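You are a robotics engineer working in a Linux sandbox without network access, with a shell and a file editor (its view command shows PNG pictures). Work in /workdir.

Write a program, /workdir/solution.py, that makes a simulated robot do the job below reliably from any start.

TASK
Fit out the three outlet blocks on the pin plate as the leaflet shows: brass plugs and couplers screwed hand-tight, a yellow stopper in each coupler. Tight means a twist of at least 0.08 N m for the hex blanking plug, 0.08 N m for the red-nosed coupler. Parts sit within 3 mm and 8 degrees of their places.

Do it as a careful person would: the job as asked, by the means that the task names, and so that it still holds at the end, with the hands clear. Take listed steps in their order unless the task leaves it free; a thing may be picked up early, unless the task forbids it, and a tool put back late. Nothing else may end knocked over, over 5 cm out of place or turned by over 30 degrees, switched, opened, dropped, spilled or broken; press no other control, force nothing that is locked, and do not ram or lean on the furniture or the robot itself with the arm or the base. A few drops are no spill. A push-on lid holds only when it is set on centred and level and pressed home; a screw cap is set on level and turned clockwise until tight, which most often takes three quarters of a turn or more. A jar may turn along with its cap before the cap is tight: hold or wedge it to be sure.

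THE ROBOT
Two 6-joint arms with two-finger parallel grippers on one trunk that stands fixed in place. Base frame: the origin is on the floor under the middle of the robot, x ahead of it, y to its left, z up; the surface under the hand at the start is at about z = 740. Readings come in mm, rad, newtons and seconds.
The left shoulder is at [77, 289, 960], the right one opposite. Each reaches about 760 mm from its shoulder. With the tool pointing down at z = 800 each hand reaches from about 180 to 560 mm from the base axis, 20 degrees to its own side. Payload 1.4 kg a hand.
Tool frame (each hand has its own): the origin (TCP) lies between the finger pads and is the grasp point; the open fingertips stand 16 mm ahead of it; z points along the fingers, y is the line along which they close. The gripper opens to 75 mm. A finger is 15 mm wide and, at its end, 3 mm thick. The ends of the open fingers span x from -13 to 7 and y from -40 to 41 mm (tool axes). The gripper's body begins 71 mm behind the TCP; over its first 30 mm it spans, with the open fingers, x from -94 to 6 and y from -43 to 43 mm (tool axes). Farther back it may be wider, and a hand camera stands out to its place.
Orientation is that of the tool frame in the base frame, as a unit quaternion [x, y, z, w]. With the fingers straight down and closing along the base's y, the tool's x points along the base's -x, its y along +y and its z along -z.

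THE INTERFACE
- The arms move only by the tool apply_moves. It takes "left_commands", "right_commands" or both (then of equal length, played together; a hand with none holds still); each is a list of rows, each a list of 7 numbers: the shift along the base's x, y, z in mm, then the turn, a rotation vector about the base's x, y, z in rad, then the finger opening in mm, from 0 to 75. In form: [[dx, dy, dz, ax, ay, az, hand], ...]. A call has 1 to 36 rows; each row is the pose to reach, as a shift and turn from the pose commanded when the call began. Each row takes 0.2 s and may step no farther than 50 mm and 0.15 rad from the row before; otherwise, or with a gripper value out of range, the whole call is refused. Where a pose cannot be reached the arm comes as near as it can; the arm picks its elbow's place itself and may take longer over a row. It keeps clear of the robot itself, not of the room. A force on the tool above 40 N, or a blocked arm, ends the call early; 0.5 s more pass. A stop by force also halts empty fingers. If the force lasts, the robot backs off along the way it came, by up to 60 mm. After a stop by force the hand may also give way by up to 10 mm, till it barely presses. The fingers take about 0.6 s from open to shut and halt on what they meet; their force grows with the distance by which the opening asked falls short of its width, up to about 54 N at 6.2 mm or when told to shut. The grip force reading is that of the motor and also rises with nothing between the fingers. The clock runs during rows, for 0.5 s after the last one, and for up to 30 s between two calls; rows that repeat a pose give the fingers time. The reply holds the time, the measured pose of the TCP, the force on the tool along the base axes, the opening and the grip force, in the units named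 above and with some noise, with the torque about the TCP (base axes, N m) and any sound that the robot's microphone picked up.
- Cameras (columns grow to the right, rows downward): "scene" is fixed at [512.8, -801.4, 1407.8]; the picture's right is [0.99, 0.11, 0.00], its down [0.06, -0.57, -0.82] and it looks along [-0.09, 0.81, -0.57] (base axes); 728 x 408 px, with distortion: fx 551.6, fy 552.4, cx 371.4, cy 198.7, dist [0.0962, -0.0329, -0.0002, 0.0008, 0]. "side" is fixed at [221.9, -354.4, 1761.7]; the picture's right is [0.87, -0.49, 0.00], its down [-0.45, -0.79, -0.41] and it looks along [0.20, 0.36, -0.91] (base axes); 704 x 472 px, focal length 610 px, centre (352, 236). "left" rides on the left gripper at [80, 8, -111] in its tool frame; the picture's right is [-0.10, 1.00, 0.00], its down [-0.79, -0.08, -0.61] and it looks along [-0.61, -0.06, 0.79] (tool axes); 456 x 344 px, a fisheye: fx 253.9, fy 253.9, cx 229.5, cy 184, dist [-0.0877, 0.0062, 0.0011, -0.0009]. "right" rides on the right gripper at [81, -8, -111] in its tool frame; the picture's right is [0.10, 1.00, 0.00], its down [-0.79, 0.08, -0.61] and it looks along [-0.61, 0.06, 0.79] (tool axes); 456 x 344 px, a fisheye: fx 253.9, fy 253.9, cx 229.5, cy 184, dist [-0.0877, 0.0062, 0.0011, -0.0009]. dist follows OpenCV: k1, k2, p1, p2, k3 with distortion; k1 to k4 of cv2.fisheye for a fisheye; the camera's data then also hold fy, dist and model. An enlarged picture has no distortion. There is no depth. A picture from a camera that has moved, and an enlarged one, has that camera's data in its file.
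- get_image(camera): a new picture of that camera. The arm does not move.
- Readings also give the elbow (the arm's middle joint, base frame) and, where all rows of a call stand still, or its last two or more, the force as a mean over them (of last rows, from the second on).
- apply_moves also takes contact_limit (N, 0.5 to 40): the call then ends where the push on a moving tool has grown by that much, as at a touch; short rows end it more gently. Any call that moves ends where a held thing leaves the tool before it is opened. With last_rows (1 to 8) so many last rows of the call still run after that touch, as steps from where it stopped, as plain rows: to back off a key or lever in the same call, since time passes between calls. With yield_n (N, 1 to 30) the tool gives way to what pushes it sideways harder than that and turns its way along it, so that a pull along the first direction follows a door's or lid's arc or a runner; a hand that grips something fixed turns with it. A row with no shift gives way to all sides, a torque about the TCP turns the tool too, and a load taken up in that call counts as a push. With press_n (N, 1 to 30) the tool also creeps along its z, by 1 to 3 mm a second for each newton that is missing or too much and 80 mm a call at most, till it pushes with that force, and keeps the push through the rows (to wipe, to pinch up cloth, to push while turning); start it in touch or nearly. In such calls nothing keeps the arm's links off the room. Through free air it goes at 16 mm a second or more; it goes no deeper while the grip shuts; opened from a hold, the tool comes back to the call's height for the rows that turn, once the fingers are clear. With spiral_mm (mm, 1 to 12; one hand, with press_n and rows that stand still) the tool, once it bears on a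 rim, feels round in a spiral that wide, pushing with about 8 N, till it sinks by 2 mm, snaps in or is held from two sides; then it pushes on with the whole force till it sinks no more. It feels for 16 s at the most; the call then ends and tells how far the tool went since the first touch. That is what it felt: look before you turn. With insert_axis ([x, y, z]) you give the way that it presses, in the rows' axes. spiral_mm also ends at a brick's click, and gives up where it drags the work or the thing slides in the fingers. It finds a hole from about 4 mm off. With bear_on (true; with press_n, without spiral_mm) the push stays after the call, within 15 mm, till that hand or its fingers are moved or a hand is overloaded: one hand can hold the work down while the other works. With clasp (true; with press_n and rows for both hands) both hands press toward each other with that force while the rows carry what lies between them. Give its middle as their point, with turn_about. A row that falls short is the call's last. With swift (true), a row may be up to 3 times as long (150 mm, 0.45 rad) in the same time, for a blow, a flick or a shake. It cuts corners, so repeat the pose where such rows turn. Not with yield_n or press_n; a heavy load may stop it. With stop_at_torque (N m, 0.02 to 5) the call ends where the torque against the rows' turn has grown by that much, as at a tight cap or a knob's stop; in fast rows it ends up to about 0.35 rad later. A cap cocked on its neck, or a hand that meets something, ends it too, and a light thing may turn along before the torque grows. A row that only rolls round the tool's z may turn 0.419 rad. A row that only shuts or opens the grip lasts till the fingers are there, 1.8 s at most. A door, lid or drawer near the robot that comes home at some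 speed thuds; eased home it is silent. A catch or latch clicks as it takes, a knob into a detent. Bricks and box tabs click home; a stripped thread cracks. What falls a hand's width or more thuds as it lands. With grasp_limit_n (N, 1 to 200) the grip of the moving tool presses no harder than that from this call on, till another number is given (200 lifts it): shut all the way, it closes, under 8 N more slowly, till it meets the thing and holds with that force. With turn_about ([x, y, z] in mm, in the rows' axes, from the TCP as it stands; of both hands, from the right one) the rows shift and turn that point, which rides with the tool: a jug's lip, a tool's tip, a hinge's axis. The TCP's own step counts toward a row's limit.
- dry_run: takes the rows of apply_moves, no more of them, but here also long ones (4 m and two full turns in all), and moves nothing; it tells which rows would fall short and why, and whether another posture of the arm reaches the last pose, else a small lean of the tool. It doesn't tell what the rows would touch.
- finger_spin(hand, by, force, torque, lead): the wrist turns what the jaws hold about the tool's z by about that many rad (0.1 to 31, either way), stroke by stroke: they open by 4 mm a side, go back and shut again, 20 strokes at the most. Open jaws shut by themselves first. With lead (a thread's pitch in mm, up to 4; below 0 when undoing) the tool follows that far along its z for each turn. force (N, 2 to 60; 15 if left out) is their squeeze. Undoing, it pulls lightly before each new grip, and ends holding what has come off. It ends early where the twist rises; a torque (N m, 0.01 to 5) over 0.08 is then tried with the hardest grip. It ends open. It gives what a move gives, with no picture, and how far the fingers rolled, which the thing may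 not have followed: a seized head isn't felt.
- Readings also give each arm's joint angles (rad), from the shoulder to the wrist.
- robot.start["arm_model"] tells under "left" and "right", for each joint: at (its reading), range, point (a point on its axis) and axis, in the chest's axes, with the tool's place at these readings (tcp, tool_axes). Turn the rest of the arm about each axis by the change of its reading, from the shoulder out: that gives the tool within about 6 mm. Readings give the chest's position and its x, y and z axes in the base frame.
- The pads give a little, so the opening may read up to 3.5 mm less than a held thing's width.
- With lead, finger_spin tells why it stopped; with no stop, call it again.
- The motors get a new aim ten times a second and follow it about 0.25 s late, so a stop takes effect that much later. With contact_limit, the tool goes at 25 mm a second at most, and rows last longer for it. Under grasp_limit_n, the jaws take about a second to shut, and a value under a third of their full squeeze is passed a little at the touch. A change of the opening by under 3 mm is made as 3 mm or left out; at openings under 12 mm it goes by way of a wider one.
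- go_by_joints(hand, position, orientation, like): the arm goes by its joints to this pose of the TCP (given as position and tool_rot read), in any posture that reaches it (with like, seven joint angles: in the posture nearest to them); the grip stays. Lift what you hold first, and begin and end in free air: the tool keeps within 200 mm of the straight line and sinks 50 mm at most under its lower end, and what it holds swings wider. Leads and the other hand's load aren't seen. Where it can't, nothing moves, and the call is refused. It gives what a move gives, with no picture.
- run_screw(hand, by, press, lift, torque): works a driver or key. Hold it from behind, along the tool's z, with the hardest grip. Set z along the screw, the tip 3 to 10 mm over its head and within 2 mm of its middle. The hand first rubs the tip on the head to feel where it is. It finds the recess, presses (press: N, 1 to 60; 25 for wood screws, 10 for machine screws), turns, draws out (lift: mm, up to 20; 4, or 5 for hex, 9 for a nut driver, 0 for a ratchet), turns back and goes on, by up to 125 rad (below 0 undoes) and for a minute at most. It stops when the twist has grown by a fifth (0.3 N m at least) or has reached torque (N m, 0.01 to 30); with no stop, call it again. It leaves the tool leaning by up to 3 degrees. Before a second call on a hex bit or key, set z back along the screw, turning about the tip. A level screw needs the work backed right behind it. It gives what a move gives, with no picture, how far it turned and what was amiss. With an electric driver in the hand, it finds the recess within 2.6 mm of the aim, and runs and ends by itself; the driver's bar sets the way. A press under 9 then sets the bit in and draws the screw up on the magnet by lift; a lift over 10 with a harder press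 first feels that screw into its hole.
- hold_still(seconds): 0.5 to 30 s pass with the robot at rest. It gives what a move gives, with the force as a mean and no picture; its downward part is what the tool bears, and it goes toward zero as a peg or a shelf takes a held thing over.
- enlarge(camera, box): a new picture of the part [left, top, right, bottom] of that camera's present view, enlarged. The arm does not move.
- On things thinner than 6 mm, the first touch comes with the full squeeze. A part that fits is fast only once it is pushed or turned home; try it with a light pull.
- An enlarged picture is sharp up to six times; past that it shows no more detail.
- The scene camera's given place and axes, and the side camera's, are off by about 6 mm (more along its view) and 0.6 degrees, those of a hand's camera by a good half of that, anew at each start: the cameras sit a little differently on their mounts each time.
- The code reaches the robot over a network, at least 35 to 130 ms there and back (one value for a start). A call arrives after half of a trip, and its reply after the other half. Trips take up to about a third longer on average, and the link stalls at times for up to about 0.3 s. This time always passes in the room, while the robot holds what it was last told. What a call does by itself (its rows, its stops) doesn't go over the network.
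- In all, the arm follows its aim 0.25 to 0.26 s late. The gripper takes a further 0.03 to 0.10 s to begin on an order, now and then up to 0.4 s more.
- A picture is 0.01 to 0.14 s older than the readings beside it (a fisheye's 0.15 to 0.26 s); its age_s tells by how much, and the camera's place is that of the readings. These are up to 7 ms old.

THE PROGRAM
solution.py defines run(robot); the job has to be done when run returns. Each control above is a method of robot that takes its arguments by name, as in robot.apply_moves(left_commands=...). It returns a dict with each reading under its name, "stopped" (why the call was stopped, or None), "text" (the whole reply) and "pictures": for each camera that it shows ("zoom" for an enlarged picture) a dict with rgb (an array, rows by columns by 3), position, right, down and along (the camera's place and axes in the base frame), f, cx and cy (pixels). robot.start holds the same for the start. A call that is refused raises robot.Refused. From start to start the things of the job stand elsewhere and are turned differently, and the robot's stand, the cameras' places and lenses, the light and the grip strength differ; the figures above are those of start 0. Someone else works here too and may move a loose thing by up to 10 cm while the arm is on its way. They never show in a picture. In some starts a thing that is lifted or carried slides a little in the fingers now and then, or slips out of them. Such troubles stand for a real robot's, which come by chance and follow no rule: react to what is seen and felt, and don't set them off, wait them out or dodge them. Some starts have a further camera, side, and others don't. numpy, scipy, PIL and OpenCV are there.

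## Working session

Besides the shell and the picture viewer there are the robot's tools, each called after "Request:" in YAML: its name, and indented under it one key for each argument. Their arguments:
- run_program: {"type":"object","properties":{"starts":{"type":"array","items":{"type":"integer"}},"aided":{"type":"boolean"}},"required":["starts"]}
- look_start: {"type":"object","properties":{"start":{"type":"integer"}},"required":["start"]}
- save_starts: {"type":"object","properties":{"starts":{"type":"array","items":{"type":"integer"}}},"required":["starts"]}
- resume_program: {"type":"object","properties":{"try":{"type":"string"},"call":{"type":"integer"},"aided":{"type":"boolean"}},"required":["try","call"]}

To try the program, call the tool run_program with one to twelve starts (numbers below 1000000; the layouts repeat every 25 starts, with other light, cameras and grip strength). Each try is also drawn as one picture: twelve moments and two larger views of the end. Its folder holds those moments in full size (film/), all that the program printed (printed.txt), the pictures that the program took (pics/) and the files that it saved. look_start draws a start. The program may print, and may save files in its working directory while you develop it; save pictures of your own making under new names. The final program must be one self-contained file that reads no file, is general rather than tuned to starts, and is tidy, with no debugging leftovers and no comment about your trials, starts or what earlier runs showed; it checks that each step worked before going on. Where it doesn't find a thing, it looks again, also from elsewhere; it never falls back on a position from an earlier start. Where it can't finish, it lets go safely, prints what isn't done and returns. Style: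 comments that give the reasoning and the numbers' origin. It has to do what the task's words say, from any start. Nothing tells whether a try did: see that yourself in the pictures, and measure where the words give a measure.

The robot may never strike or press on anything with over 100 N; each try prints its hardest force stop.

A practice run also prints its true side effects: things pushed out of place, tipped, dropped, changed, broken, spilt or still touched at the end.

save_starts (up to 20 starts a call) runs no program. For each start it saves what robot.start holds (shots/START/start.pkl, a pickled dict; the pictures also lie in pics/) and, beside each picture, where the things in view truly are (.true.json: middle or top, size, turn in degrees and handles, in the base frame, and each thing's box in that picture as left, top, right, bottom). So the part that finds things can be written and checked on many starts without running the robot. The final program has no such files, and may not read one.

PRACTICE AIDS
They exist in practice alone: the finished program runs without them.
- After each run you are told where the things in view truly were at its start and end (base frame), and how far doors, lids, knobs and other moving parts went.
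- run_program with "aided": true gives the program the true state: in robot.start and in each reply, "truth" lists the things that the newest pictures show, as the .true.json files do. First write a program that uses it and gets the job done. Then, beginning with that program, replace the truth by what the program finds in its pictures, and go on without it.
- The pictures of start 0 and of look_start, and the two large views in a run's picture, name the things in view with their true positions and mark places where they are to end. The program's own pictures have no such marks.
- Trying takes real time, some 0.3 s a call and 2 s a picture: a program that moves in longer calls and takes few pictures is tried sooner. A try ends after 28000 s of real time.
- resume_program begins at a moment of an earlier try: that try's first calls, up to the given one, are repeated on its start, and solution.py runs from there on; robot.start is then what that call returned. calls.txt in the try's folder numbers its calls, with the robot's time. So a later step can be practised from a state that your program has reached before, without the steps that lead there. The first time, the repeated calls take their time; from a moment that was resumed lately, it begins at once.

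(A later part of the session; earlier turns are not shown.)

```bash
cd /workdir; cat dev/src/50_planning.py; cat dev/p5.py
```

```text
# ---------------------------------------------------------------- planning
# The hand cannot stand a lying part up in its port in one go, and not every port is in reach of the arm that can
# pick it. So a thing may be put down and gripped anew. Costs are on the scale of `Relief.danger`.

HOVER, CLOSE = 70, 25  # the heights from which a place is looked at, on the way down to it
HOPELESS = 25
STROKE = 8  # of the 24 spins: two flats of a hexagon
SPINS = pose(rot(round_about(24)[:, None] * Z))


class Slot:
    """Where a thing belongs: its pose there is `home`, and on its way down it first touches `depth` higher."""

    # The thread is 7.5 mm long, the stopper's stem 8; the pins stand 9 mm above the seat.
    PLACES = {BLOCK: (0 * Z, 9), PLUG: (BLOCK.PORTS[0] - 7.5 * Z, 7.5), COUPLER: (BLOCK.PORTS[1] - 7.5 * Z, 7.5),
              STOPPER: (BLOCK.PORTS[1] + (COUPLER.length - 7.5 - 8) * Z, 8)}

    def __init__(self, kind, seat):
        place, self.depth = self.PLACES[kind]
        self.kind, self.seat, self.home = kind, seat, seat @ pose(p=place)
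        self.mouth = self.home[:3, 3] + self.depth * Z
        self.threaded = kind in (PLUG, COUPLER)
        self.bearers = {BLOCK: (), STOPPER: (BLOCK, COUPLER)}.get(kind, (BLOCK,))
        self.thing = None  # what has been put in
        self.driven, self.done = False, False  # whether that has been screwed or pressed home, and seen to be there

    def __str__(self):
        return f"the {self.kind.name} of the {('right', 'middle', 'left')[1 + int(np.sign(self.seat[1, 3]))]} outlet"

    def occupy(self, scene, home):
        """Notes that a thing has dropped into the mouth, which it does by about 3 mm."""
        self.thing = Thing(self.kind, shifted(home, (self.depth - 3) * Z), 1, fitted=True)
        scene.add(self.thing)

    def stack(self, scene):
        """The fitted things on which this one is to sit."""
        return [thing for thing in scene.things
                if thing.fitted and thing.kind in self.bearers and abs(thing.pose[1, 3] - self.seat[1, 3]) < BLOCK.radius]


def grips(kind):
    """The poses in the tool's frame in which a thing can be held: by its sides at any lean, or by its ends."""
    leaning = tool_turn(0, round_about(72)).transpose(0, 2, 1)
    if kind is BLOCK:
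        leaning = leaning[leaning[:, 2, 2] < -0.4]
        return placed(np.r_[leaning, leaning @ rot(np.pi * Z)], kind.pinch, PINCH)
    # Fingers that come from its underside take it 5 mm sooner, for a part on its head has its grip right on the bench.
    sideways = placed(leaning @ rot(np.pi / 2 * Z), kind.pinch, PINCH) @ pose(p=np.outer(2.5 * (1 + leaning[:, 2, 2]), Z))
    # A long part that lies by a step of the bench may leave room for the fingers only lower down.
    lower = [sideways[np.abs(leaning[:, 2, 2]) < 0.8][::2] @ pose(p=by * Z) for by in np.arange(11, kind.pinch[2] - 10, 11)]
    endways = [rot(end * np.pi / 2 * X) @ rot(spin * DEG * Z) for end, spin in lattice([-1, 1], [-5, 0, 5])]  # between SPINS
    return np.concatenate([sideways, *lower, placed(np.array(endways), kind.centre, PINCH)])


def grip_width(kind, held):
    return np.where(np.abs(held[..., 1, 2]) > 0.7, kind.length, kind.width)


def grip_opening(kind, held):
    """9 mm to spare on each side is twice what the hand misses its place by."""
    return np.minimum(grip_width(kind, held) + 18, OPEN)


def squared(kind, T):
    """A resting thing's pose without the noise in its tilt; for a lying part, rolled so that its y axis is level."""
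    axis = T[:3, 2]
    if abs(axis[2]) > 0.99:
        return turned(T, np.cross(axis, np.sign(axis[2]) * Z), apply(T, kind.centre))
    if kind is BLOCK or abs(axis[2]) > 0.8:
        return T
    level = unit(np.cross(Z, axis))
    return pose(np.c_[np.cross(level, axis), level, axis], T[:3, 3])


def grounded(kind, R, spot):
    """The pose in which a thing with the turn R touches the bench, its centre over a spot."""
    return placed(R, kind.centre, spot - ((kind.hull - kind.centre) @ R[2]).min() * Z)


def levelled(kind, T):
    """The pose into which a thing drops when it is let go at T, on level ground."""
    centre, axis = apply(T, kind.centre), T[:3, 2]
    to = np.sign(axis[2]) * Z if abs(axis[2]) > 0.8 else unit(axis * [1, 1, 0])
    return grounded(kind, rot(np.cross(axis, to)) @ T[:3, :3], np.r_[centre[:2], ground(centre)])


def rate(arm, relief, kind, poses, helds):
    """The costs and the tool's poses for holding a thing at each of `poses` in each of the ways `helds`."""
    tools = poses[..., None, :, :] @ inv(helds)
    costs = np.full(tools.shape[:-2], np.inf)
    for width in np.unique(grip_width(kind, helds)):
        alike = grip_width(kind, helds) == width
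        open_to = np.nonzero(alike & (tools[..., 2, 2] < -0.4) & (np.abs(tools[..., 2, 1]) < 0.6))
        low = tools[open_to]
        high = relief.scene.above(low, HOVER)
        joints = np.array([arm.joints_for(low), arm.joints_for(high)])
        able = joint_room(joints).min(0) > 0
        open_to, low, high, joints = tuple(i[able] for i in open_to), low[able], high[able], joints[:, able]
        body = hand_points(width, grip_opening(kind, helds[alike][0]))
        close = relief.scene.above(low, CLOSE)
        # The robot itself keeps off the deck by its readings, and as if the fingers were open.
        deck = np.min([deck_room(forward(arm.side, q), hand_points(OPEN, OPEN)) for q in (*joints, arm.joints_for(close))], 0)
        unseen = sum(relief.scene.behind_deck((T @ arm.mount)[:, :3, 3], low[:, :3, 3] - 10 * relief.scene.base[:3, 0])
                     for T in (high, close))
        # Besides danger: joints near their limits, a stretched and shaky arm, a strong lean, a cant, an unusual grip.
        costs[open_to] = (relief.danger(low, body) + 12 * np.exp(-deck / 3) + 1.5 * unseen ** 2
                          + 4.5 * np.exp(-joint_room(joints).min(0) / 0.06) + 2 * ramp(joints[..., 2].min(0), 0.9, 0.5)
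                          + 0.4 * low[:, 2, 0] ** 2 + 10 * low[:, 2, 1] ** 2 + 0.8 * (width != kind.width))
    return costs, tools


class Plan:
    """The cheapest ways into a slot, by either arm and over any rests on the bench."""

    REGRIP = 2.5

    def __init__(self, scene, arms, slot):
        self.arms, self.slot, self.kind = arms, slot, slot.kind
        self.grips, self.spins = grips(self.kind), SPINS[:1] if self.kind is BLOCK else SPINS
        self.strays = [thing for thing in scene.loose(self.kind) if within(thing.centre, PLATE)]  # they have to be used first
        self.relief = Relief(scene)
        self.slot_relief = Relief(scene.supposing(gone=[slot.thing, *self.strays]), underfoot=slot.stack(scene))
        postures = self.kind.postures(12)
        self.rests = np.array([grounded(self.kind, R, spot) for spot in self.spots() for R in postures[:1] + postures[-12:]])
        room = self.relief.room(apply(self.rests, self.kind.hull[::3])).min(1)
        self.resting = self.REGRIP + 12 * np.exp(-room / 3)
        axes = self.grips[:, :3, 2]
        tilts = np.arccos(np.clip(axes @ axes.T, -1, 1))
        pinches = apply(inv(self.grips), PINCH[None])[:, 0]
        alike = (distance(pinches[:, None], pinches) < 2) & (self.grips[:, None, 1, 1] * self.grips[:, 1, 1] > -0.5)
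        tilting = np.where(alike & (tilts < 1.05 * self.kind.steady), (tilts / self.kind.steady) ** 2, np.inf)

        # Value iteration: `to_go` is what is left to pay for a thing at each rest, `in_hand` for one in each grip.
        taking = {arm: rate(arm, self.relief, self.kind, self.rests[:, None] @ self.spins, self.grips)[0].min(1)
                  for arm in arms}
        leaving = {arm: (taking[arm][:, None] + tilting).min(2) + self.resting[:, None] for arm in arms}
        fitting = {arm: self.rate_fitting(arm, self.grips)[0].min(0) for arm in arms}
        self.to_go = np.full(len(self.rests), np.inf)
        for _ in range(5):
            self.in_hand = {arm: np.minimum(fitting[arm], (leaving[arm] + self.to_go[:, None]).min(0)) for arm in arms}
            self.to_go = np.min([(taking[arm] + self.in_hand[arm]).min(1) for arm in arms], 0)

    def spots(self):
        """Level places on the board and the rack, well away from other things and from each other."""
        places = lattice(np.arange(-126, 127, 14), np.arange(-300, 301, 14), [0])
        places[:, 2] = ground(places)
        under = places[:, None] + np.outer([0.5, 1], max(self.kind.size, 25) * ring(round_about(12))).reshape(-1, 3)
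        room = np.minimum(self.relief.room(places), 70)
        level = np.all([ground(under, inset) == places[:, 2:] for inset in (-4, 4)], (0, 2))
        good = level & (places[:, 2] < PLATE_TOP)
        good &= room >= min(self.kind.size + 20, room[good].max())
        spots = []
        for place in places[good][np.argsort(distance(places[good, :2]) - 3 * room[good])]:
            if all(distance(place, spot) > 55 for spot in spots):
                spots.append(place)
        return spots

    def rate_fitting(self, arm, helds):
        costs, tools = rate(arm, self.slot_relief, self.kind, self.slot.home @ self.spins, helds)
        # At about this lean the camera sees the place that the thing goes to, and a block's top or a part's foot.
        lean = 0.2 if self.kind is BLOCK else 0.3
        costs += ((np.arctan2(-tools[..., 2, 0], -tools[..., 2, 2]) - lean) / (lean + 0.05)) ** 4
        costs[:, grip_width(self.kind, helds) != self.kind.width] = np.inf
        if self.slot.threaded:
            costs = np.max([np.roll(costs, turn, 0) for turn in range(STROKE + 1)], 0)
        return costs, tools

    def pick(self, scene, thing, near=None, loyalty=0):
        """The cost, the arm, the tool's pose and the grip for taking a thing. The arm and the tool's turn `near` are
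        given up only to save more than `loyalty`."""
        T, relief = squared(self.kind, thing.pose), Relief(scene.supposing(gone=[thing]))
        if self.kind is BLOCK:
            # Pads that meet it askew roll it level with themselves.
            rolls = np.arange(-3, 4) * 10 * DEG
            poses, askew = np.array([turned(T, roll * T[:3, 0], apply(T, BLOCK.pinch)) for roll in rolls]), (rolls / 0.2) ** 2
        else:
            poses, askew = T @ SPINS, (wrap(round_about(24), np.pi / 3) / 0.5) ** 2 * (self.kind is PLUG and abs(T[2, 2]) > 0.8)
        options = []
        for arm in self.arms:
            costs, tools = rate(arm, relief, self.kind, poses, self.grips)
            costs += askew[:, None] + self.in_hand[arm]
            costs += 3 * sum((np.abs(tools - miss) < [0.3, 0.3, 0.3, 30]).all((-2, -1)) for miss in scene.misses[-3:])
            change = np.minimum(distance(tools[..., :3, :3], near[1][:3, :3]).sum(-1) / 2, 1) if near and arm is near[0] else 1
            rank = costs + loyalty * change
            best = np.unravel_index(rank.argmin(), costs.shape)
            options.append((rank[best], costs[best], arm, tools[best], self.grips[best[1]]))
        return min(options, key=lambda option: option[0])[1:]

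    def retake(self):
        """The arm, the grip and the pose at which strokes begin, for a part that is in the slot already."""
        helds = self.grips[:72]
        costs = np.array([self.rate_fitting(arm, helds)[0] for arm in self.arms])
        if costs.min() > HOPELESS:
            raise Trouble("there is no room to grip it")
        arm, spin, grip = np.unravel_index(costs.argmin(), costs.shape)
        return self.arms[arm], helds[grip], self.slot.home @ self.spins[spin]

    def release(self, arm, may_fit):
        """For the thing that an arm holds: the tool's pose at letting go, and whether that is in the slot."""
        tilts = np.linspace(-1, 1, 5)
        helds = np.array([turned(arm.held, tilt * self.kind.steady * Y, PINCH) for tilt in tilts])
        costs, tools = rate(arm, self.relief, self.kind, self.rests[:, None] @ self.spins, helds)
        costs += tilts ** 2 + (self.resting + np.minimum(self.to_go, HOPELESS))[:, None, None]
        best = np.unravel_index(costs.argmin(), costs.shape)
        centre = apply(self.rests[best[0]], self.kind.centre)
        rest = grounded(self.kind, (tools[best] @ arm.held)[:3, :3], np.r_[centre[:2], ground(centre)])
        fit_costs, fit_tools = self.rate_fitting(arm, arm.held[None])
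        log('  release cost', costs[best], 'fit', fit_costs.min())  #D
        if may_fit and fit_costs.min() < costs[best]:
            return fit_tools[fit_costs.argmin(), 0], True
        if costs[best] > 4 * HOPELESS:
            raise Trouble(f"there is no place to put the {self.kind.name} down")
        return rest @ inv(arm.held), False
__name__='x'; exec(open('/workdir/dev/p1.py').read())
def parts(A,relief,kind,tool,held):
    S=relief.scene; low=tool[None]; high=S.above(low,HOVER); close=S.above(low,CLOSE); J=np.array([A.joints_for(T) for T in (low,close,high)])
    w=grip_width(kind,held); body=hand_points(w,grip_opening(kind,held)); pts=apply(low,body[:,:3])
    return 'w%d danger %.1f (floor %.1f room %.1f deck %.1f) robotdeck %s jointroom %s %s unseen %d'%(w,relief.danger(low,body)[0],(pts[...,2]-relief.floor[relief.cells(pts)]-body[:,3]).min(),(relief.room(pts)-body[:,3]).min(),deck_room(inv(S.base)@low,body)[0],
      np.round([deck_room(forward(A.side,q),hand_points(OPEN,OPEN))[0] for q in J]),joint_room(J)[:,0],np.minimum(J-JOINT_LOW,JOINT_HIGH-J)[:,0].argmin(1),
      sum(S.behind_deck((T@A.mount)[:,:3,3],low[:,:3,3]-10*S.base[:3,0]) for T in (high,close))[0])
if sys.argv[1]=='one':
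  S,arms=world(19); S.things=[]; relief=Relief(S)
  for kind,R,x in ((COUPLER,rot(np.pi/2*X),162),(COUPLER,rot(-np.pi/2*X),162),(COUPLER,rot(np.pi/2*X),175),(STOPPER,np.eye(3),162),(STOPPER,np.eye(3),150)):
    T=squared(kind,grounded(kind,R,np.array([x-345,-266,740.]))); G=grips(kind); print(kind.name,x)
    for A in arms:
        c,tools=rate(A,relief,kind,T@SPINS,G)
        for i in np.argsort(c.ravel())[:3]:
            a,b=np.unravel_index(i,c.shape); print('  ',A.hand,'%.1f'%c[a,b],angles(tools[a,b]),parts(A,relief,kind,tools[a,b],G[b]))
else:
  for s in map(int,sys.argv[2:]):
    S,arms=world(s); S.things=[]; relief=Relief(S); B=board_of(s); print('board',B)
    for kind in (COUPLER,PLUG,STOPPER):
      G=grips(kind)
      for x in (150,162,175,190):
        row=[]
        for y in (-350,-231,-100,0):
          p=np.array([x,y,0.])-B; p[2]=ground(p); cs=[]
          for R in [np.eye(3)]+[rot(a*DEG*Z)@rot(np.pi/2*Y) for a in (0,45,90,135,180)]:
            T=squared(kind,grounded(kind,R,p)); cs.append(min(99,min(rate(A,relief,kind,T@SPINS,G)[0].min() for A in arms)))
          row.append(' '.join('%2d'%c for c in cs))
        print(kind.name[:4],x,' | '.join(row))
```

```bash
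cd /workdir; cat dev/src/60_job.py
```

```text
# ---------------------------------------------------------------- the job

FLAT = np.pi / 3  # of a hexagon
PITCH = 1.33  # 19 threads to the inch
TIGHT = 0.22  # N m as read: the 0.08 asked for, up to 0.09 of friction in the joints, and a margin. The pads slip at 0.4.
PROUD = 2.2  # a part may seem this much too high: the 3 mm allowed, less what a picture errs by


def screwed(home, angle, height):
    """A part's pose, turned clockwise from `home` and at a height over it."""
    return shifted(home @ pose(rot(-angle * Z)), height * Z)


class Job:
    def __init__(self, robot):
        self.arms = [Arm(robot, hand) for hand in SIDE]
        self.arms[0].partner, self.arms[1].partner = self.arms[::-1]
        self.arm = self.arms[0]  # the one at work; the other is parked
        self.scene = Scene()
        self.slots = [Slot(kind, seat) for kind in KINDS for seat in SEATS[::-1]]
        self.slot = self.slots[0]  # the one being filled
        self.goal = np.eye(4)  # the tool's pose at the work in hand
        self.lost_at = None  # where a thing was last, when it has gone

    # ---- getting about

    @staticmethod
    def parked(arm):
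        return inverse(arm.side, pose(tool_turn(0), (250, 450 * arm.side, 1000)))

    def get_bearings(self):
        """Each arm finds its fingers and the board from high up, where there is nothing to run into."""
        for arm in self.arms:
            arm.partner.swing(self.parked(arm.partner))
            self.arm, pictures = arm, []
            for x, y, yaw in ((330, 220, -0.5), (360, 80, -0.2), (330, 150, 0), (300, 40, -0.6), (400, 200, 0.4), (330, -30, 0.3)):
                arm.swing(inverse(arm.side, pose(tool_turn(yaw * arm.side), (x, y * arm.side, 960))))
                pictures.append(arm.enlarged(apply(arm.tool, 5 * Z), 55))
                if len(pictures) >= 3 and arm.find_fingers(pictures) and arm.find_board():
                    break
            else:
                raise Trouble("the board was not found")
        feet = blend(*(arm.mounting(arm.errors) for arm in self.arms), 0.5)
        self.scene.base = pose(rot(heading(feet[:3, 0]) * Z), feet[:3, 3] * [1, 1, 0])

    def travel(self, arm, q):
        """Takes an arm to joint angles, on the safest of some arches over the bench."""
        if arm is not self.arm:
            self.travel(self.arm, self.parked(self.arm))
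            self.arm = arm
        start, relief = arm.q, Relief(self.scene)
        if arm.cargo:
            hull = apply(arm.held, arm.cargo.hull[::3])
            body = np.r_[hand_points(arm.opening, arm.opening), np.c_[hull, np.full(len(hull), 4)]]
        else:
            arm.grip, body = OPEN, hand_points(arm.opening, OPEN)
        body[:, 3] += 8  # fast moves cut corners

        def arch(detour, share):
            share = np.asarray(share, float)[..., None]
            along = ramp(share, 0.1, 0.9) if detour.any() else share
            return shifted(arm.tool_at(start + along * (q - start)), ramp(0.5 - np.abs(share - 0.5), 0, 0.2) * detour)

        def cost(detour):
            tools = arch(detour, np.linspace(0, 1, 31)[1:-1])
            room = joint_room(arm.joints_for(tools)).min() - min(joint_room(start), joint_room(q), 0.03)
            return np.sqrt((relief.danger(tools, body) ** 2).mean()) + 100 * (room < -0.01) + distance(detour) / 1000

        detour = min(lattice([0, -40, -90, 40], [0], [0, 30, 70, 120]), key=cost)
        log('    travel', arm.hand, detour, cost(detour))  #D
        arm.sweep(lambda share: arm.joints_for(arch(detour, share)), 25 if arm.cargo else 34)

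    def approach(self, arm, tool):
        self.goal = tool
        self.travel(arm, arm.joints_for(self.scene.above(tool, HOVER)))

    def withdraw(self):
        tool = self.arm.tool
        rise = min(self.goal[2, 3] + HOVER - tool[2, 3], HOVER)
        if rise > 12:
            self.arm.line(*(self.scene.above(tool, height) for height in np.linspace(12, rise, 3)), speed=10)

    # ---- looking

    def zoom(self, point, radius):
        picture = self.arm.masked(self.arm.enlarged(point, radius))
        picture.clear &= ~self.scene.behind_deck(picture.eye[:3, 3], picture.at_height(picture.grid(), TABLE_TOP))
        return picture

    def look(self):
        """Corrects the arm's pose by a wide picture. Gives the picture if that worked."""
        picture = self.arm.masked(self.arm.picture())
        return picture if self.arm.locate([picture], self.scene.landmarks) else None

    def scan(self, picture, tried):
        """Takes a closer look at whatever stands out in a wide picture, unless it is known or its place was `tried`."""
        eye, points = picture.eye[:3, 3], picture.at_height(picture.grid(), BOARD_TOP + 10)
        usable = (cv2.erode(picture.clear, None, iterations=6) > 0) & within(points, WORK_AREA) & (distance(points, eye) < 380)
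        usable &= ~self.scene.behind_deck(eye, points - 6 * self.scene.base[:3, 0])
        blue = cv2.GaussianBlur(picture.tints()[BLUE] * picture.clear, (0, 0), 3)
        # In such pictures a block's inlet gives 0.3 or more of blue, and the faintest part, a plug on wood, 0.1 of jumble.
        for kinds, strength, least, radius in ((KINDS[:1], blue, 0.15, 115), (KINDS[1:], picture.jumble(4), 0.08, 60)):
            for u, v in peaks(strength, least):
                point = points[v, u]
                # A poor likeness may be a piece of something else, such as the port of a block that has been missed.
                known = [thing for thing in self.scene.things if thing.likeness > 0.4 and thing.kind in (BLOCK, *kinds)]
                if (not usable[v, u] or any(distance(point, place) < 10 for place in tried)
                        or any(thing.covers(eye, 2 * point - eye, 7) for thing in known)):
                    continue
                zoom = self.zoom(point, radius)
                keep('scan', self.arm, zoom, at=point)  #D
                for kind in kinds:
                    likeness, T = recognise(zoom, kind, point, self.scene.things)
                    if likeness > 0.12: log('    scan', likeness, describe(kind, T))  #D
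                    if likeness > kind.sure and within(apply(T, kind.centre), WORK_AREA):
                        self.scene.add(Thing(kind, T, likeness))
                tried += [point] * (BLOCK not in kinds)

    def vantages(self, cells):
        """Safe poses from which to look over the bench: their arms, joint angles, cameras' places and the cells they show."""
        x, y, yaw, lean = lattice(np.arange(-150, 151, 75), np.arange(-320, 321, 80), np.arange(-90, 91, 30) * DEG,
                                  np.arange(-0.5, 0.6, 0.25)).T
        relief, views = Relief(self.scene), []
        for arm in self.arms:
            # The camera's view is free of the fingers at 15 degrees to the tool's z; 270 mm away, a part is 20 pixels wide.
            focus = arm.mount[:3, 3] + 270 * rot(-15 * DEG * Y)[:, 2]
            tools = placed(tool_turn(yaw, lean), focus, np.c_[x, y, BOARD_TOP + 0 * x])
            q, eyes, lens = arm.joints_for(tools), tools @ arm.mount, arm.masked(Picture(arm.lens, np.eye(4)))
            good = (joint_room(q) > 0.15) & (relief.danger(tools, hand_points(OPEN, OPEN) + [0, 0, 0, 20]) < 0.1)
            q, eyes, lens.clear = q[good], eyes[good], cv2.erode(lens.clear, None, iterations=20)
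            sights = cells - eyes[:, None, :3, 3]
            shown = (lens.sees(lens.pixels(sights @ eyes[:, :3, :3])) & (distance(sights) < 350)
                     & (unit(sights)[..., 2] < -0.65)
                     & ~self.scene.behind_deck(eyes[:, None, :3, 3], cells - 15 * self.scene.base[:3, 0]))
            views += zip([arm] * len(q), q, eyes[:, :3, 3], shown)
        return [np.array(column) for column in zip(*views)]

    def go_to_best(self, arms, joints, worth):
        """Goes to the vantage that is worth most for the way there, and gives its number."""
        best = (worth / (3 + np.where(arms == self.arm, np.abs(joints - self.arm.q).max(1), 4))).argmax()
        self.travel(arms[best], joints[best])
        return best

    def search(self, near=None):
        """Looks over the bench, or round `near`, and goes on for a while if a thing is missing. Gives the pictures."""
        cells = lattice(np.arange(-190, 191, 38), np.arange(-380, 381, 38), [BOARD_TOP])
        arms, joints, eyes, shown = self.vantages(cells)
        sights = unit(cells - eyes[:, None])
        unseen = shown.any(0) & (True if near is None else distance(cells[:, :2], near[:2]) < 110)
        worth, enough = shown * (0.02 + unseen), 0.1 * unseen.sum()
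        pictures, tried = [], []
        for look in range(24):
            i = self.go_to_best(arms, joints, worth.sum(1))
            log('  view', arms[i].hand, eyes[i], 'gain', worth[i].sum(), 'unseen', unseen.sum())  #D
            picture = self.look()
            located = picture is not None
            if located:
                self.scan(picture, tried)
                pictures.append(picture)
                unseen &= ~shown[i]
            if unseen.sum() <= enough and (not self.scene.missing() or look >= 11 and self.scene.loose(self.slot.kind)):
                break
            # What was seen is worth little more, and nothing from the same side. Every so often all is tried anew.
            same_side = ramp(distance(sights, sights[i]), 0.6, 0.1)
            worth *= 1 - shown[i] * (0.85 * located + (1 - 0.85 * located) * same_side)
            tried *= look % 8 < 7
        self.scene.weed()
        log('  search over, missing', [kind.name for kind in self.scene.missing()])  #D
        return pictures

    def lose(self, thing, why="is no longer where it was"):
        """Forgets a thing, so that it is sought anew."""
        self.scene.things.remove(thing)
        self.lost_at = thing.centre
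        return Trouble(f"a {thing.kind.name} {why}")

    def find_again(self, thing, afresh):
        """Looks closely at a thing under the hand. `afresh` allows that it has been moved or lies otherwise."""
        located = self.look()
        zoom = self.zoom(thing.centre, thing.kind.size + (30 if afresh else 12))
        results = [follow_up(zoom, thing.kind, thing.pose, 14 if afresh else 7)]
        if afresh:
            results.append(recognise(zoom, thing.kind, thing.centre, self.scene.supposing(gone=[thing]).things))
        likeness, T = max(results, key=lambda result: result[0] - distance(result[1][:3, 3], thing.pose[:3, 3]) / 700)
        keep('again', self.arm, zoom, kind=thing.kind.name, was=thing.pose, found=T, likeness=likeness)  #D
        log('    again', [round(result[0], 2) for result in results], describe(thing.kind, T), 'moved', apply(T, thing.kind.centre) - thing.centre)  #D
        # A thing that is where it was expected needs less proof.
        if likeness < thing.kind.sure * (0.7 if distance(apply(T, thing.kind.centre), thing.centre) < 5 else 1):
            raise self.lose(thing)
        if not located:  # too little of the bench is in view, so the thing itself is the landmark
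            seen = apply(T, thing.kind.centre)
            self.arm.correct(seen, thing.centre)
            T = shifted(T, thing.centre - seen)
        thing.pose, thing.likeness = T, likeness

    def gauge(self, zoom=None, sunk=-1):
        """Measures how the held thing sits in the fingers: afresh, or as a slight correction in the given picture,
        where it is `sunk` so deep into a hole."""
        arm, kind = self.arm, self.arm.cargo.above(sunk)
        if arm.opening < EMPTY:
            raise Trouble(f"the {kind.name} has slipped out")
        centre, reach = apply(arm.held, kind.centre), 4 if zoom else 10
        picture = zoom or self.zoom(apply(arm.tool, centre), kind.size + 14)
        eye, picture.eye = picture.eye, arm.mount
        sight, level, bulk = unit(centre - arm.mount[:3, 3]), np.cross(arm.tool[2, :3], Y), kind.size / BLOCK.size
        unlikely = sight + 10 * level * (level @ sight)
        results = []
        # It may have slid, most likely up or down, or also turned between the pads; either has to look clearly better
        # than no change. The smaller it is, the less its distance and its tilt show.
        for T, play, handicap in ((arm.held, 0.5, 0), (slide(picture, kind, [arm.held], reach)[0][1], 2, 0.05),
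                                  (track(picture, kind, arm.held, reach, [0.07 * Y]), 2, 0.12)):
            T = shifted(T, -sight * (unlikely @ (apply(T, kind.centre) - centre)) / (unlikely @ sight))
            T = refine(picture, kind, T, play * np.array([np.cross(Y, sight), 0.4 * Y, bulk ** 1.5 * sight]),
                       play * bulk * np.diag([0.01, 0.02, 0.01]))
            results.append((likeness(picture, kind, T) - handicap, T))
        score, T = max(results, key=lambda result: result[0])
        log('    gauge', [round(result[0], 2) for result in results], 'shift', apply(T, kind.centre) - apply(arm.held, kind.centre), 'turn', np.degrees(rotvec(T[:3, :3] @ arm.held[:3, :3].T)), 'pinch', apply(inv(T), PINCH), 'w', arm.opening, describe(kind, arm.tool @ T))  #D
        picture.eye = eye
        if score > 0.3 * kind.sure:
            arm.held = T
        keep('gauge', arm, picture)  #D

    def holds_well(self):
        """The pads give by up to 3.5 mm, and a hexagon is 3 mm wider over its corners."""
        return abs(self.arm.opening - grip_width(self.arm.cargo, self.arm.held)) < 4.5

    def check_hold(self):
        if not self.holds_well():
            raise Trouble(f"the fingers have no proper hold of the {self.arm.cargo.name}")

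    # ---- taking and leaving

    def grasp(self, thing, tool, held):
        """Comes down on a thing, with a last look on the way, and grips it."""
        arm, kind, above = self.arm, thing.kind, self.scene.above
        arm.grip = grip_opening(kind, held)
        arm.line(above(tool, HOVER - 10), above(tool, CLOSE))
        if thing.fitted or self.scene.hidden(thing, (arm.tool @ arm.mount)[:3, 3]) > 0.2:
            self.look()
        else:
            pinch, before = apply(inv(held), PINCH), thing.pose
            self.find_again(thing, afresh=False)
            tool = shifted(tool, apply(thing.pose, pinch) - apply(before, pinch))
        arm.line(above(tool, 12), tool, speed=6)
        log('    at grasp', apply(inv(arm.tool) @ tool, PINCH) - PINCH)  #D
        # It counts as held from now on, since even a grip that is cut short may have caught it.
        arm.cargo, arm.held = kind, held
        if not thing.fitted:
            self.scene.things.remove(thing)
        arm.set_grip(0, kind.squeeze)
        log('    shut', apply(inv(arm.tool) @ tool, PINCH) - PINCH, 'w', arm.opening)  #D
        arm.held = shifted(held, (apply(inv(arm.tool) @ tool, PINCH) - PINCH) * [1, 0, 1])

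    def drag(self, block):
        """Draws a block away from the deck, with the shut fingertips 4 mm deep in one of its ports."""
        turns = tool_turn(*lattice(round_about(24), np.arange(-30, 16, 15) * DEG).T).transpose(0, 2, 1)
< truncated lines 259-381 >
...ms to be off, beyond a picture's error, is that swivel.
                    swing = (arm.tool[:3, :3] @ np.cross(Y, arm.held[:3, 3] - PINCH))[:2]
                    miss = off[:2] @ unit(swing)
                    arm.held = turned(arm.held, (np.clip(miss, -1.5, 1.5) - miss) / distance(swing) * Y, PINCH)
                    if abs(miss) > 1.5: log('    SWIVEL', miss, describe(COUPLER, arm.tool @ arm.held))  #D
                return
            target = beyond * unit(sight * [1, 1, 0])
            way, last = unit((target - off) * [1, 1, 0]), off
            for push in (1, 1.5, 2, 2.6, 3.2, 4.2):  # N, up to more than friction can make of the 3.5 that hold it down
                arm.bear(joints(target - 2 * Z), push * way - 3.5 * Z)
                off = (arm.tool @ arm.held)[:3, 3] - slot.mouth
                log('      slide', push, off)  #D
                if off[2] < -entry or (off - target) @ way > overshoot:
                    break
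            arm.bear(arm.q, -3.5 * Z)
        if slot.thing:  # it is not in after all, so it must not be let go here
            self.scene.things.remove(slot.thing)
            slot.thing = None
        raise Trouble("it did not go in")

    def insert(self, slot, tool):
        """Takes the held thing to its slot and sets it in. Gives its pose when home."""
        arm, home = self.arm, tool @ self.arm.held
        log('  fit', slot, arm.hand, angles(tool))  #D
        self.approach(arm, tool)
        self.look()
        self.gauge()
        self.check_hold()
        arm.line(shifted(home, (slot.depth + 12) * Z) @ inv(arm.held), speed=10)
        self.look()
        self.register(slot, strict=True)
        self.seek(slot, home)
        slot.occupy(self.scene, home)
        return home

    def retake(self, plan):
        """Grips a part that is in its slot already. Gives its pose when home."""
        thing = plan.slot.thing
        arm, held, home = plan.retake()
        angle = -heading((inv(home) @ thing.pose)[:3, 0]) % FLAT
        thing.pose = screwed(home, angle, thing.pose[2, 3] - home[2, 3])
        log('  retake', arm.hand, angles(thing.pose @ inv(held)))  #D
        self.approach(arm, thing.pose @ inv(held))
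        self.look()
        self.grasp(thing, thing.pose @ inv(held), held)
        self.check_hold()
        return home

    def screw(self, slot, home):
        """Turns the held part down, stroke by stroke, till it has withstood the hand in two grips running."""
        arm, kind, thing, stroke = self.arm, self.arm.cargo, slot.thing, STROKE * 2 * np.pi / len(SPINS)
        withstood = 0

        def path(start, end, pace):
            angles = np.linspace(start, end, int(abs(end - start) / pace) + 2)[1:]
            return [arm.joints_for(screwed(home, angle, height) @ inv(arm.held)) for angle in angles]

        def angle_of(T):
            return wrap(-heading((inv(home) @ T)[:3, 0]) - stroke / 2) + stroke / 2

        angle, height = angle_of(thing.pose), max(thing.pose[2, 3] - home[2, 3], 0)
        for count in range(18):  # twice the strokes that the thread's three turns take
            # The last strokes are slow, for the stop acts a quarter of a second late.
            free = arm.follow(path(angle, stroke, 0.13 if height > 1.5 else 0.08), -3 * Z, rest=1, stop_at_torque=0.9 * TIGHT)
            reached = stroke if free else angle_of(arm.tool @ arm.held)
            if count == 0 and height > 4 and distance((arm.tool @ arm.held - home)[:2, 3]) > 6:
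                # No thread would let it wander so far. It is turned back all the same, lest it lift the block with it.
                log('    WANDERED', (arm.tool @ arm.held - home)[:3, 3])  #D
                arm.follow(path(reached, angle - 0.1, 0.13), -3 * Z)
                self.seek(slot, screwed(home, angle - 0.1, 0))
                continue
            height = max(height - PITCH * (reached - angle) / (2 * np.pi), 0)
            log('    stroke', count, free, np.degrees([angle, reached]), 'height', height, (arm.tool @ arm.held - home)[:3, 3], 'w', arm.opening, 'T', arm.reply[arm.hand + '_ft_torque'] * np.array(10), 'lag', np.degrees(arm.aim - arm.q))  #D
            thing.pose = screwed(home, reached, height)
            withstood = 0 if free else 1 + withstood * (reached - angle < 0.6)
            if withstood >= 2:
                # The stop takes the hand back a little, and the part with it. So the last twist is a steady one.
                for ahead in np.arange(2, 18, 2) * DEG:
                    arm.follow(path(reached + ahead, reached + ahead, 1))
                    log('      wring', np.degrees(ahead), arm.twist)  #D
                    if arm.twist > TIGHT:
                        return
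                reached = angle_of(arm.tool @ arm.held)
            # A new grip, a whole number of the hexagon's flats back.
            angle = (reached + 0.1) % FLAT - 0.1
            arm.follow(path(reached, reached, 1), rest=0)
            arm.set_grip(grip_opening(kind, arm.held))
            arm.held = placed(arm.held[:3, :3], np.r_[apply(inv(arm.held), PINCH)[:2], kind.pinch[2]], PINCH)
            arm.follow(path(reached, angle, 0.14))
            arm.set_grip(0, kind.squeeze)
            self.check_hold()
        raise Trouble("it did not get tight")

    def press(self, slot, home):
        """Pushes the held thing down, harder and harder, till it is home."""
        arm = self.arm
        for force in (8, 14, 20):  # N: the range of push fits
            arm.bear(arm.joints_for(home @ inv(arm.held)), -force * Z)
            if self.register(slot)[2] < 1.5 - slot.depth:
                break
        arm.bear(arm.q, 0 * Z)

    def inspect(self, slot):
        """Looks from the side at what has been put into a slot, to see how far it has gone in."""
        thing, kind, stack = slot.thing, slot.kind, slot.stack(self.scene)
        arms, joints, eyes, shown = self.vantages(np.array([thing.centre, slot.seat[:3, 3]]))
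        hidden = sum(other.covers(thing.centre, eyes, 8) for other in self.scene.things if other not in [thing, *stack])
        worth = shown.all(1) * (hidden == 0) * ramp(distance(unit(thing.centre - eyes)[:, :2]), 0.3, 0.65)
        for _ in range(2):
            i = self.go_to_best(arms, joints, worth)
            self.look()
            zoom = self.zoom((thing.centre + apply(slot.seat, BLOCK.HEIGHT * Z)) / 2, 65)
            if stack:
                self.arm.locate([zoom], lambda eye: self.scene.landmarks(eye, stack))
            guess = shifted(thing.pose, (slot.home[2, 3] + 2 - thing.pose[2, 3]) * Z)
            likeness, T = follow_in(zoom, kind.above(slot.depth - 0.3), guess)
            off = apply(T, kind.centre) - apply(slot.home, kind.centre)
            keep('fitted', self.arm, zoom, kind=kind.name, found=T, likeness=likeness)  #D
            log('  inspect', likeness, off, 'slant', distance(unit(thing.centre - eyes[i])[:2]), describe(kind, T))  #D
            # An empty port is nothing like a part, but a bare coupler's nose has most of a stopper's outline.
            if likeness > (0.15 if slot.threaded else 0.49) and distance(off[:2]) < 2.5 and T[2, 2] > np.cos(6 * DEG):
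                thing.home = off[2] < PROUD
                thing.pose = screwed(slot.home, -heading(T[:3, 0]) * slot.threaded, 0 if thing.home else off[2])
                return
            worth *= distance(eyes, eyes[i]) > 120
        slot.thing, slot.driven = None, False
        raise self.lose(thing)

    # ---- the steps in their order

    def foreseen(self, slot):
        """The scene with all that is to be fitted before a slot."""
        earlier = [other for other in self.slots[:self.slots.index(slot)] if not other.thing]
        return self.scene.supposing(added=[Thing(other.kind, other.home, 1, fitted=True) for other in earlier])

    def last_slot(self, kind):
        return [slot for slot in self.slots if slot.kind is kind][-1]

    def plan(self, kind):
        slot = self.slot if kind is self.slot.kind else self.last_slot(kind)
        return Plan(self.foreseen(slot), self.arms, slot)

    def choose(self, plan):
        """The thing to pick next: the easiest for the slot, unless another has to be moved first."""
        scene, kind, loose = self.scene, self.slot.kind, self.scene.loose(*KINDS)

        def cost(thing, scene=scene):
            return min(plan(thing.kind).pick(scene, thing)[0], 4 * HOPELESS)

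        # Some things cannot wait for their turn. A coupler that leans over the board's edge may slide off and roll out of
        # reach; some places behind the plate are in reach only with the hand low over it, and so only while it is bare.
        for thing in loose:
            if not thing.may_stay:
                now = cost(thing, scene.supposing(gone=loose)) if thing.precarious or thing.centre[0] > PLATE[1] else np.inf
                thing.may_stay = now > 0.7 * HOPELESS or not thing.precarious and (
                    cost(thing, self.foreseen(self.last_slot(thing.kind)).supposing(gone=loose)) < now + 5)
        wanted = plan(kind).strays or [thing for thing in loose if not thing.may_stay] or scene.loose(kind)
        costs = {thing: cost(thing) for thing in wanted}
        thing = min(wanted, key=lambda thing: costs[thing] - 3 * thing.likeness)
        if costs[thing] > HOPELESS / 2:
            neighbours = [other for other in loose if other is not thing and distance(other.centre, thing.centre) < 120]
            if neighbours and cost(thing, scene.supposing(gone=neighbours)) < costs[thing] - 8:
                log('  neighbours of', describe(thing.kind, thing.pose), costs[thing])  #D
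                return min(neighbours, key=lambda other: cost(thing, scene.supposing(gone=[other])) + cost(other) / 4
                           + distance(other.centre, thing.centre) / 20)
        return thing

    def advance(self, may_fit):
        """Does what has to be done next for the slot."""
        slot, plan = self.slot, functools.cache(self.plan)
        if slot.thing:
            self.inspect(slot)
            slot.done = slot.thing.home and (slot.driven or not slot.threaded)
            if slot.done:
                return
            if slot.driven:
                slot.driven = False
                raise Trouble("it stands proud")
            home = self.retake(plan(slot.kind))
            if slot.thing.pose[2, 3] > slot.mouth[2] - 1:
                self.seek(slot, home)
        else:
            if not self.arm.cargo:
                if self.lost_at is not None or not self.scene.loose(slot.kind):
                    near, self.lost_at = self.lost_at, None
                    self.search(near)
                if not self.scene.loose(slot.kind):
                    raise Trouble(f"no {slot.kind.name} is to be found")
                thing = self.choose(plan)
                self.pick(plan(thing.kind), thing)
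                if not self.arm.cargo:  # it had to be dragged clear first
                    return
            tool, fits = plan(self.arm.cargo).release(self.arm, may_fit and self.arm.cargo is slot.kind)
            if not fits:
                return self.put_down(tool)
            home = self.insert(slot, tool)
        self.screw(slot, home) if slot.threaded else self.press(slot, home)
        slot.driven = True
        self.let_go()

    def recover(self):
        """Gets the hand clear after a step that failed. It keeps only a thing that it has lifted."""
        arm, slot = self.arm, self.slot
        arm.shaken()
        self.scene.misses.append(self.goal)
        if arm.cargo and not slot.thing:
            arm.set_grip(0, arm.cargo.squeeze)
            if arm.opening > EMPTY and (self.holds_well() or arm.tool[2, 3] > self.goal[2, 3] + 15):
                return self.withdraw()
            centre = apply(arm.tool @ arm.held, arm.cargo.centre)
            if arm.cargo is slot.kind and distance(centre, apply(slot.home, slot.kind.centre)) < 25:
                slot.occupy(self.scene, slot.home)  # it may have stayed there, which the next look will tell
            else:
                self.lost_at = centre
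        self.let_go() if arm.cargo else self.withdraw()

    def attempt(self, action, *arguments):
        """Gives whether a step worked. If it did not, the hand is got clear, which may itself take a few tries."""
        for task in (lambda: action(*arguments), self.recover, self.recover, self.recover):
            try:
                task()
                return task != self.recover
            except (Trouble, ValueError) as trouble:  # the latter from a fit or a plan that had nothing to work on
                log('TROUBLE', trouble, '' if isinstance(trouble, Trouble) else 'CRASH ' + __import__('traceback').format_exc())  #D
                print(f"With {self.slot}: {trouble}.")
        return False

    def fill(self, slot):
        """Works at a slot till it is done or too much has gone wrong. A thing that twice failed to go in is gripped anew."""
        self.slot, troubles, in_this_grip = slot, 0, 0
        if not all(other.done for other in self.slots if other.seat is slot.seat and other.kind in slot.bearers):
            return
        if not slot.done: checkpoint(self, 'slot%d' % self.slots.index(slot)); log('SLOT', self.slots.index(slot), slot)  #D
        for _ in range(20):
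            if slot.done or troubles >= 6:
                return
            in_this_grip *= bool(self.arm.cargo)
            if not self.attempt(self.advance, in_this_grip < 2):
                troubles, in_this_grip = troubles + 1, in_this_grip + 1

    def survey(self):
        self.get_bearings()
        pictures = self.search()
        self.scene.find_deck(pictures)
        self.scene.find_leaflet(pictures)
        for thing in self.scene.things: log('  have', thing.likeness, describe(thing.kind, thing.pose))  #D

    def assemble(self):
        for kind in KINDS:
            # A slot that was given up gets another turn before the next step of the leaflet.
            for slot in [slot for slot in self.slots if slot.kind is kind] * 2:
                self.fill(slot)
        # A stopper that is still in its place at the end shows that all under it is, too.
        for slot in self.slots[:-1]:
            if slot.kind is STOPPER and slot.done:
                slot.done = False
                self.fill(slot)

    def retire(self):
        """Leaves the hands empty and clear."""
        for _ in range(4):
            if self.arm.cargo:
                self.attempt(lambda: self.put_down(self.plan(self.arm.cargo).release(self.arm, may_fit=False)[0]))
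            elif self.attempt(self.travel, self.arm, self.parked(self.arm)):
                return


def run(robot):
    robot = Spy(robot)  #D
    job = Job(robot)
    if any(job.attempt(job.survey) for _ in range(3)):
        job.assemble()
    job.retire()
    for slot in job.slots:
        if not slot.done:
            print(f"Not done: {slot}.")
    log('END')  #D
```

```bash
cd /workdir; sed -n 255,385p dev/src/60_job.py
```

```text
    def drag(self, block):
        """Draws a block away from the deck, with the shut fingertips 4 mm deep in one of its ports."""
        turns = tool_turn(*lattice(round_about(24), np.arange(-30, 16, 15) * DEG).T).transpose(0, 2, 1)
        hooks = np.concatenate([placed(turns, port, 12 * Z) for port in BLOCK.PORTS])
        relief = Relief(self.scene.supposing(gone=[block]))
        costs = np.array([rate(arm, relief, BLOCK, block.pose, hooks)[0] for arm in self.arms])
        if costs.min() > HOPELESS:
            raise self.lose(block, "seems to be out of reach")
        arm, hook = self.arms[costs.min(1).argmin()], inv(hooks[costs.min(0).argmin()])
        ways = 60 * ring(np.array([0, -25, 25, -50, 50]) * DEG)
        way = ways[np.minimum(relief.room(apply(block.pose, BLOCK.hull) + ways[:, None]).min(1), 20).argmax()]
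        log('  drag', arm.hand, costs.min(), angles(block.pose @ hook), hook[:3, 3], way)  #D
        self.approach(arm, block.pose @ hook)
        self.find_again(block, afresh=True)
        arm.line(self.scene.above(block.pose @ hook, CLOSE))
        self.find_again(block, afresh=False)
        tool = block.pose @ hook
        arm.set_grip(0, 10)
        arm.line(self.scene.above(tool, 12), tool, speed=6)
        log('    hooked', (arm.tool - tool)[:3, 3])  #D
        arm.follow([arm.joints_for(shifted(tool, share * way)) for share in ramp(np.arange(24), 3, 23)], -3.5 * Z)
        log('    dragged', (arm.tool - tool)[:3, 3], arm.reply[arm.hand + '_ft_force']); self.look()  #D
        block.pose = levelled(BLOCK, shifted(block.pose, 0.7 * (arm.tool - tool)[:3, 3]))  # it swings round behind the port
        self.withdraw()
        arm.set_grip(OPEN)
        self.find_again(block, afresh=True)

    def pick(self, plan, thing):
        kind = plan.kind
        cost, arm, tool, held = plan.pick(self.scene, thing)
        if kind is BLOCK and cost > HOPELESS / 2 and apply(inv(self.scene.base), thing.centre)[0] < DECK_FRONT + 90:
            return self.drag(thing)
        for loyalty in (1, 4, 10, 25):
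            log('  pick', arm.hand, 'cost', cost, describe(kind, thing.pose), angles(tool), 'pinch', apply(inv(held), PINCH), 'axis', held[:3, 2])  #D
            if cost > HOPELESS:
                raise self.lose(thing, "seems to leave no room for the fingers")
            self.approach(arm, tool)
            self.find_again(thing, afresh=True)
            cost, arm, tool, held = plan.pick(self.scene, thing, (arm, tool), loyalty)
            change = gap(arm.tool, self.scene.above(tool, HOVER))
            if arm is self.arm and distance(change[:3]) < 25 and distance(change[3:]) < 0.35 and cost < HOPELESS:
                break
        else:
            raise self.lose(thing, "looks different from every side")
        log('  take', 'cost', cost, angles(tool), 'pinch', apply(inv(held), PINCH), 'axis', held[:3, 2])  #D
        self.grasp(thing, tool, held)
        self.check_hold()
        self.withdraw()
        self.gauge()
        self.scene.misses = []

    def let_go(self):
        """Opens the fingers and takes the hand away."""
        arm = self.arm
        kind, arm.cargo = arm.cargo, None
        arm.set_grip(min(max(grip_opening(kind, arm.held), arm.opening + 8), OPEN))
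        self.withdraw()
        arm.set_grip(OPEN)

    def put_down(self, tool):
        arm, kind = self.arm, self.arm.cargo
        centre = apply(tool @ arm.held, kind.centre)
        self.approach(arm, tool)
        self.look()
        self.gauge()
        rest = grounded(kind, (tool @ arm.held)[:3, :3], np.r_[centre[:2], ground(centre)])
        tool = rest @ inv(arm.held)
        log('  put', describe(kind, rest), angles(tool))  #D
        arm.line(self.scene.above(tool, 14))
        self.look()
        arm.line(tool, speed=4)
        arm.bear(arm.joints_for(tool), -2.5 * Z)
        log('    down', (arm.tool - tool)[:3, 3], np.degrees(gap(tool, arm.tool)[3:]))  #D
        arm.bear(arm.q, 0 * Z)
        thing = Thing(kind, levelled(kind, arm.tool @ arm.held), 1)
        thing.may_stay = True
        self.scene.things.append(thing)
        self.let_go()
        self.find_again(thing, afresh=True)

    # ---- fitting

    def register(self, slot, strict=False):
        """Measures the held thing and its slot in one picture, so that the camera's errors cancel. Gives how far the
        thing's underside is from the slot's mouth. If `strict`, it is trouble that the slot does not show."""
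        arm, stack = self.arm, slot.stack(self.scene)
        arm.shaken()
        zoom = self.zoom((apply(slot.seat, BLOCK.HEIGHT * Z) + 2 * slot.mouth) / 3, 55 if stack else 85)
        self.gauge(zoom, min(slot.mouth[2] + 1 - (arm.tool @ arm.held)[2, 3], slot.depth - 0.3))
        pictures = [zoom] if stack else [arm.masked(arm.picture()), zoom]
        if not arm.locate(pictures, lambda eye: self.scene.landmarks(eye, stack)) and strict:
            raise Trouble("its place is not to be seen")
        log('    register', (arm.tool @ arm.held)[:3, 3] - slot.mouth, 'tilt', np.degrees((arm.tool @ arm.held)[:2, 2]), 'yaw', np.degrees(heading((arm.tool @ arm.held)[:3, 0])))  #D
        return (arm.tool @ arm.held)[:3, 3] - slot.mouth

    def seek(self, slot, home):
        """Brings the held thing into the slot's mouth.

        The joints stick and have play, so the hand cannot be set to within the millimetre that this needs. Instead
        the thing is stood on the rim and pushed, harder and harder, towards the middle, till it drops in.
        """
        arm = self.arm
        entry = (3 if slot.threaded else slot.depth) / 2  # a thread drops only by its chamfers

        def joints(off):
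            return arm.joints_for(shifted(home, slot.depth * Z + off) @ inv(arm.held))

        if not slot.thing:  # else it stands there already
            arm.line(arm.tool_at(joints(-Z)), speed=4)
            arm.bear(joints(-Z), -3.5 * Z)
        push, last = 0, slot.mouth
        # The overshoot is by the readings, which also show the joints' play. A picture leaves most doubt about distance,
        # so later pushes aim beyond the middle or short of it.
        for overshoot, beyond in ((1.5, 0), (2.5, 0), (3.5, 0), (2.5, 2.5), (3.5, 2.5), (2.5, -2.5), (3.5, -2.5), (0, 0)):
            off = self.register(slot)
            # It does touch. So if it seems to float over the rim, it is really farther along the line of sight;
            # if it seems sunk into the block beside the port, it is nearer.
            sight = slot.mouth - (arm.tool @ arm.mount)[:3, 3]
            farther = -sight / sight[2] * np.clip(off[2], -2.5 * (slot.threaded and distance(off[:2]) > 5), 5)
            arm.held, off = shifted(arm.held, farther @ arm.tool[:3, :3]), off + farther
            if off[2] < -entry or push > 4 and distance(off, last) < 1:  # it has dropped, or the hole holds it fast
                if distance(off[:2]) > 5:
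                    break
                if slot.kind is COUPLER:
                    # The push may have swivelled so long a part between the pads, which hardly shows. But its foot is
                    # in the hole: what it seems to be off, beyond a picture's error, is that swivel.
                    swing = (arm.tool[:3, :3] @ np.cross(Y, arm.held[:3, 3] - PINCH))[:2]
                    miss = off[:2] @ unit(swing)
                    arm.held = turned(arm.held, (np.clip(miss, -1.5, 1.5) - miss) / distance(swing) * Y, PINCH)
                    if abs(miss) > 1.5: log('    SWIVEL', miss, describe(COUPLER, arm.tool @ arm.held))  #D
```

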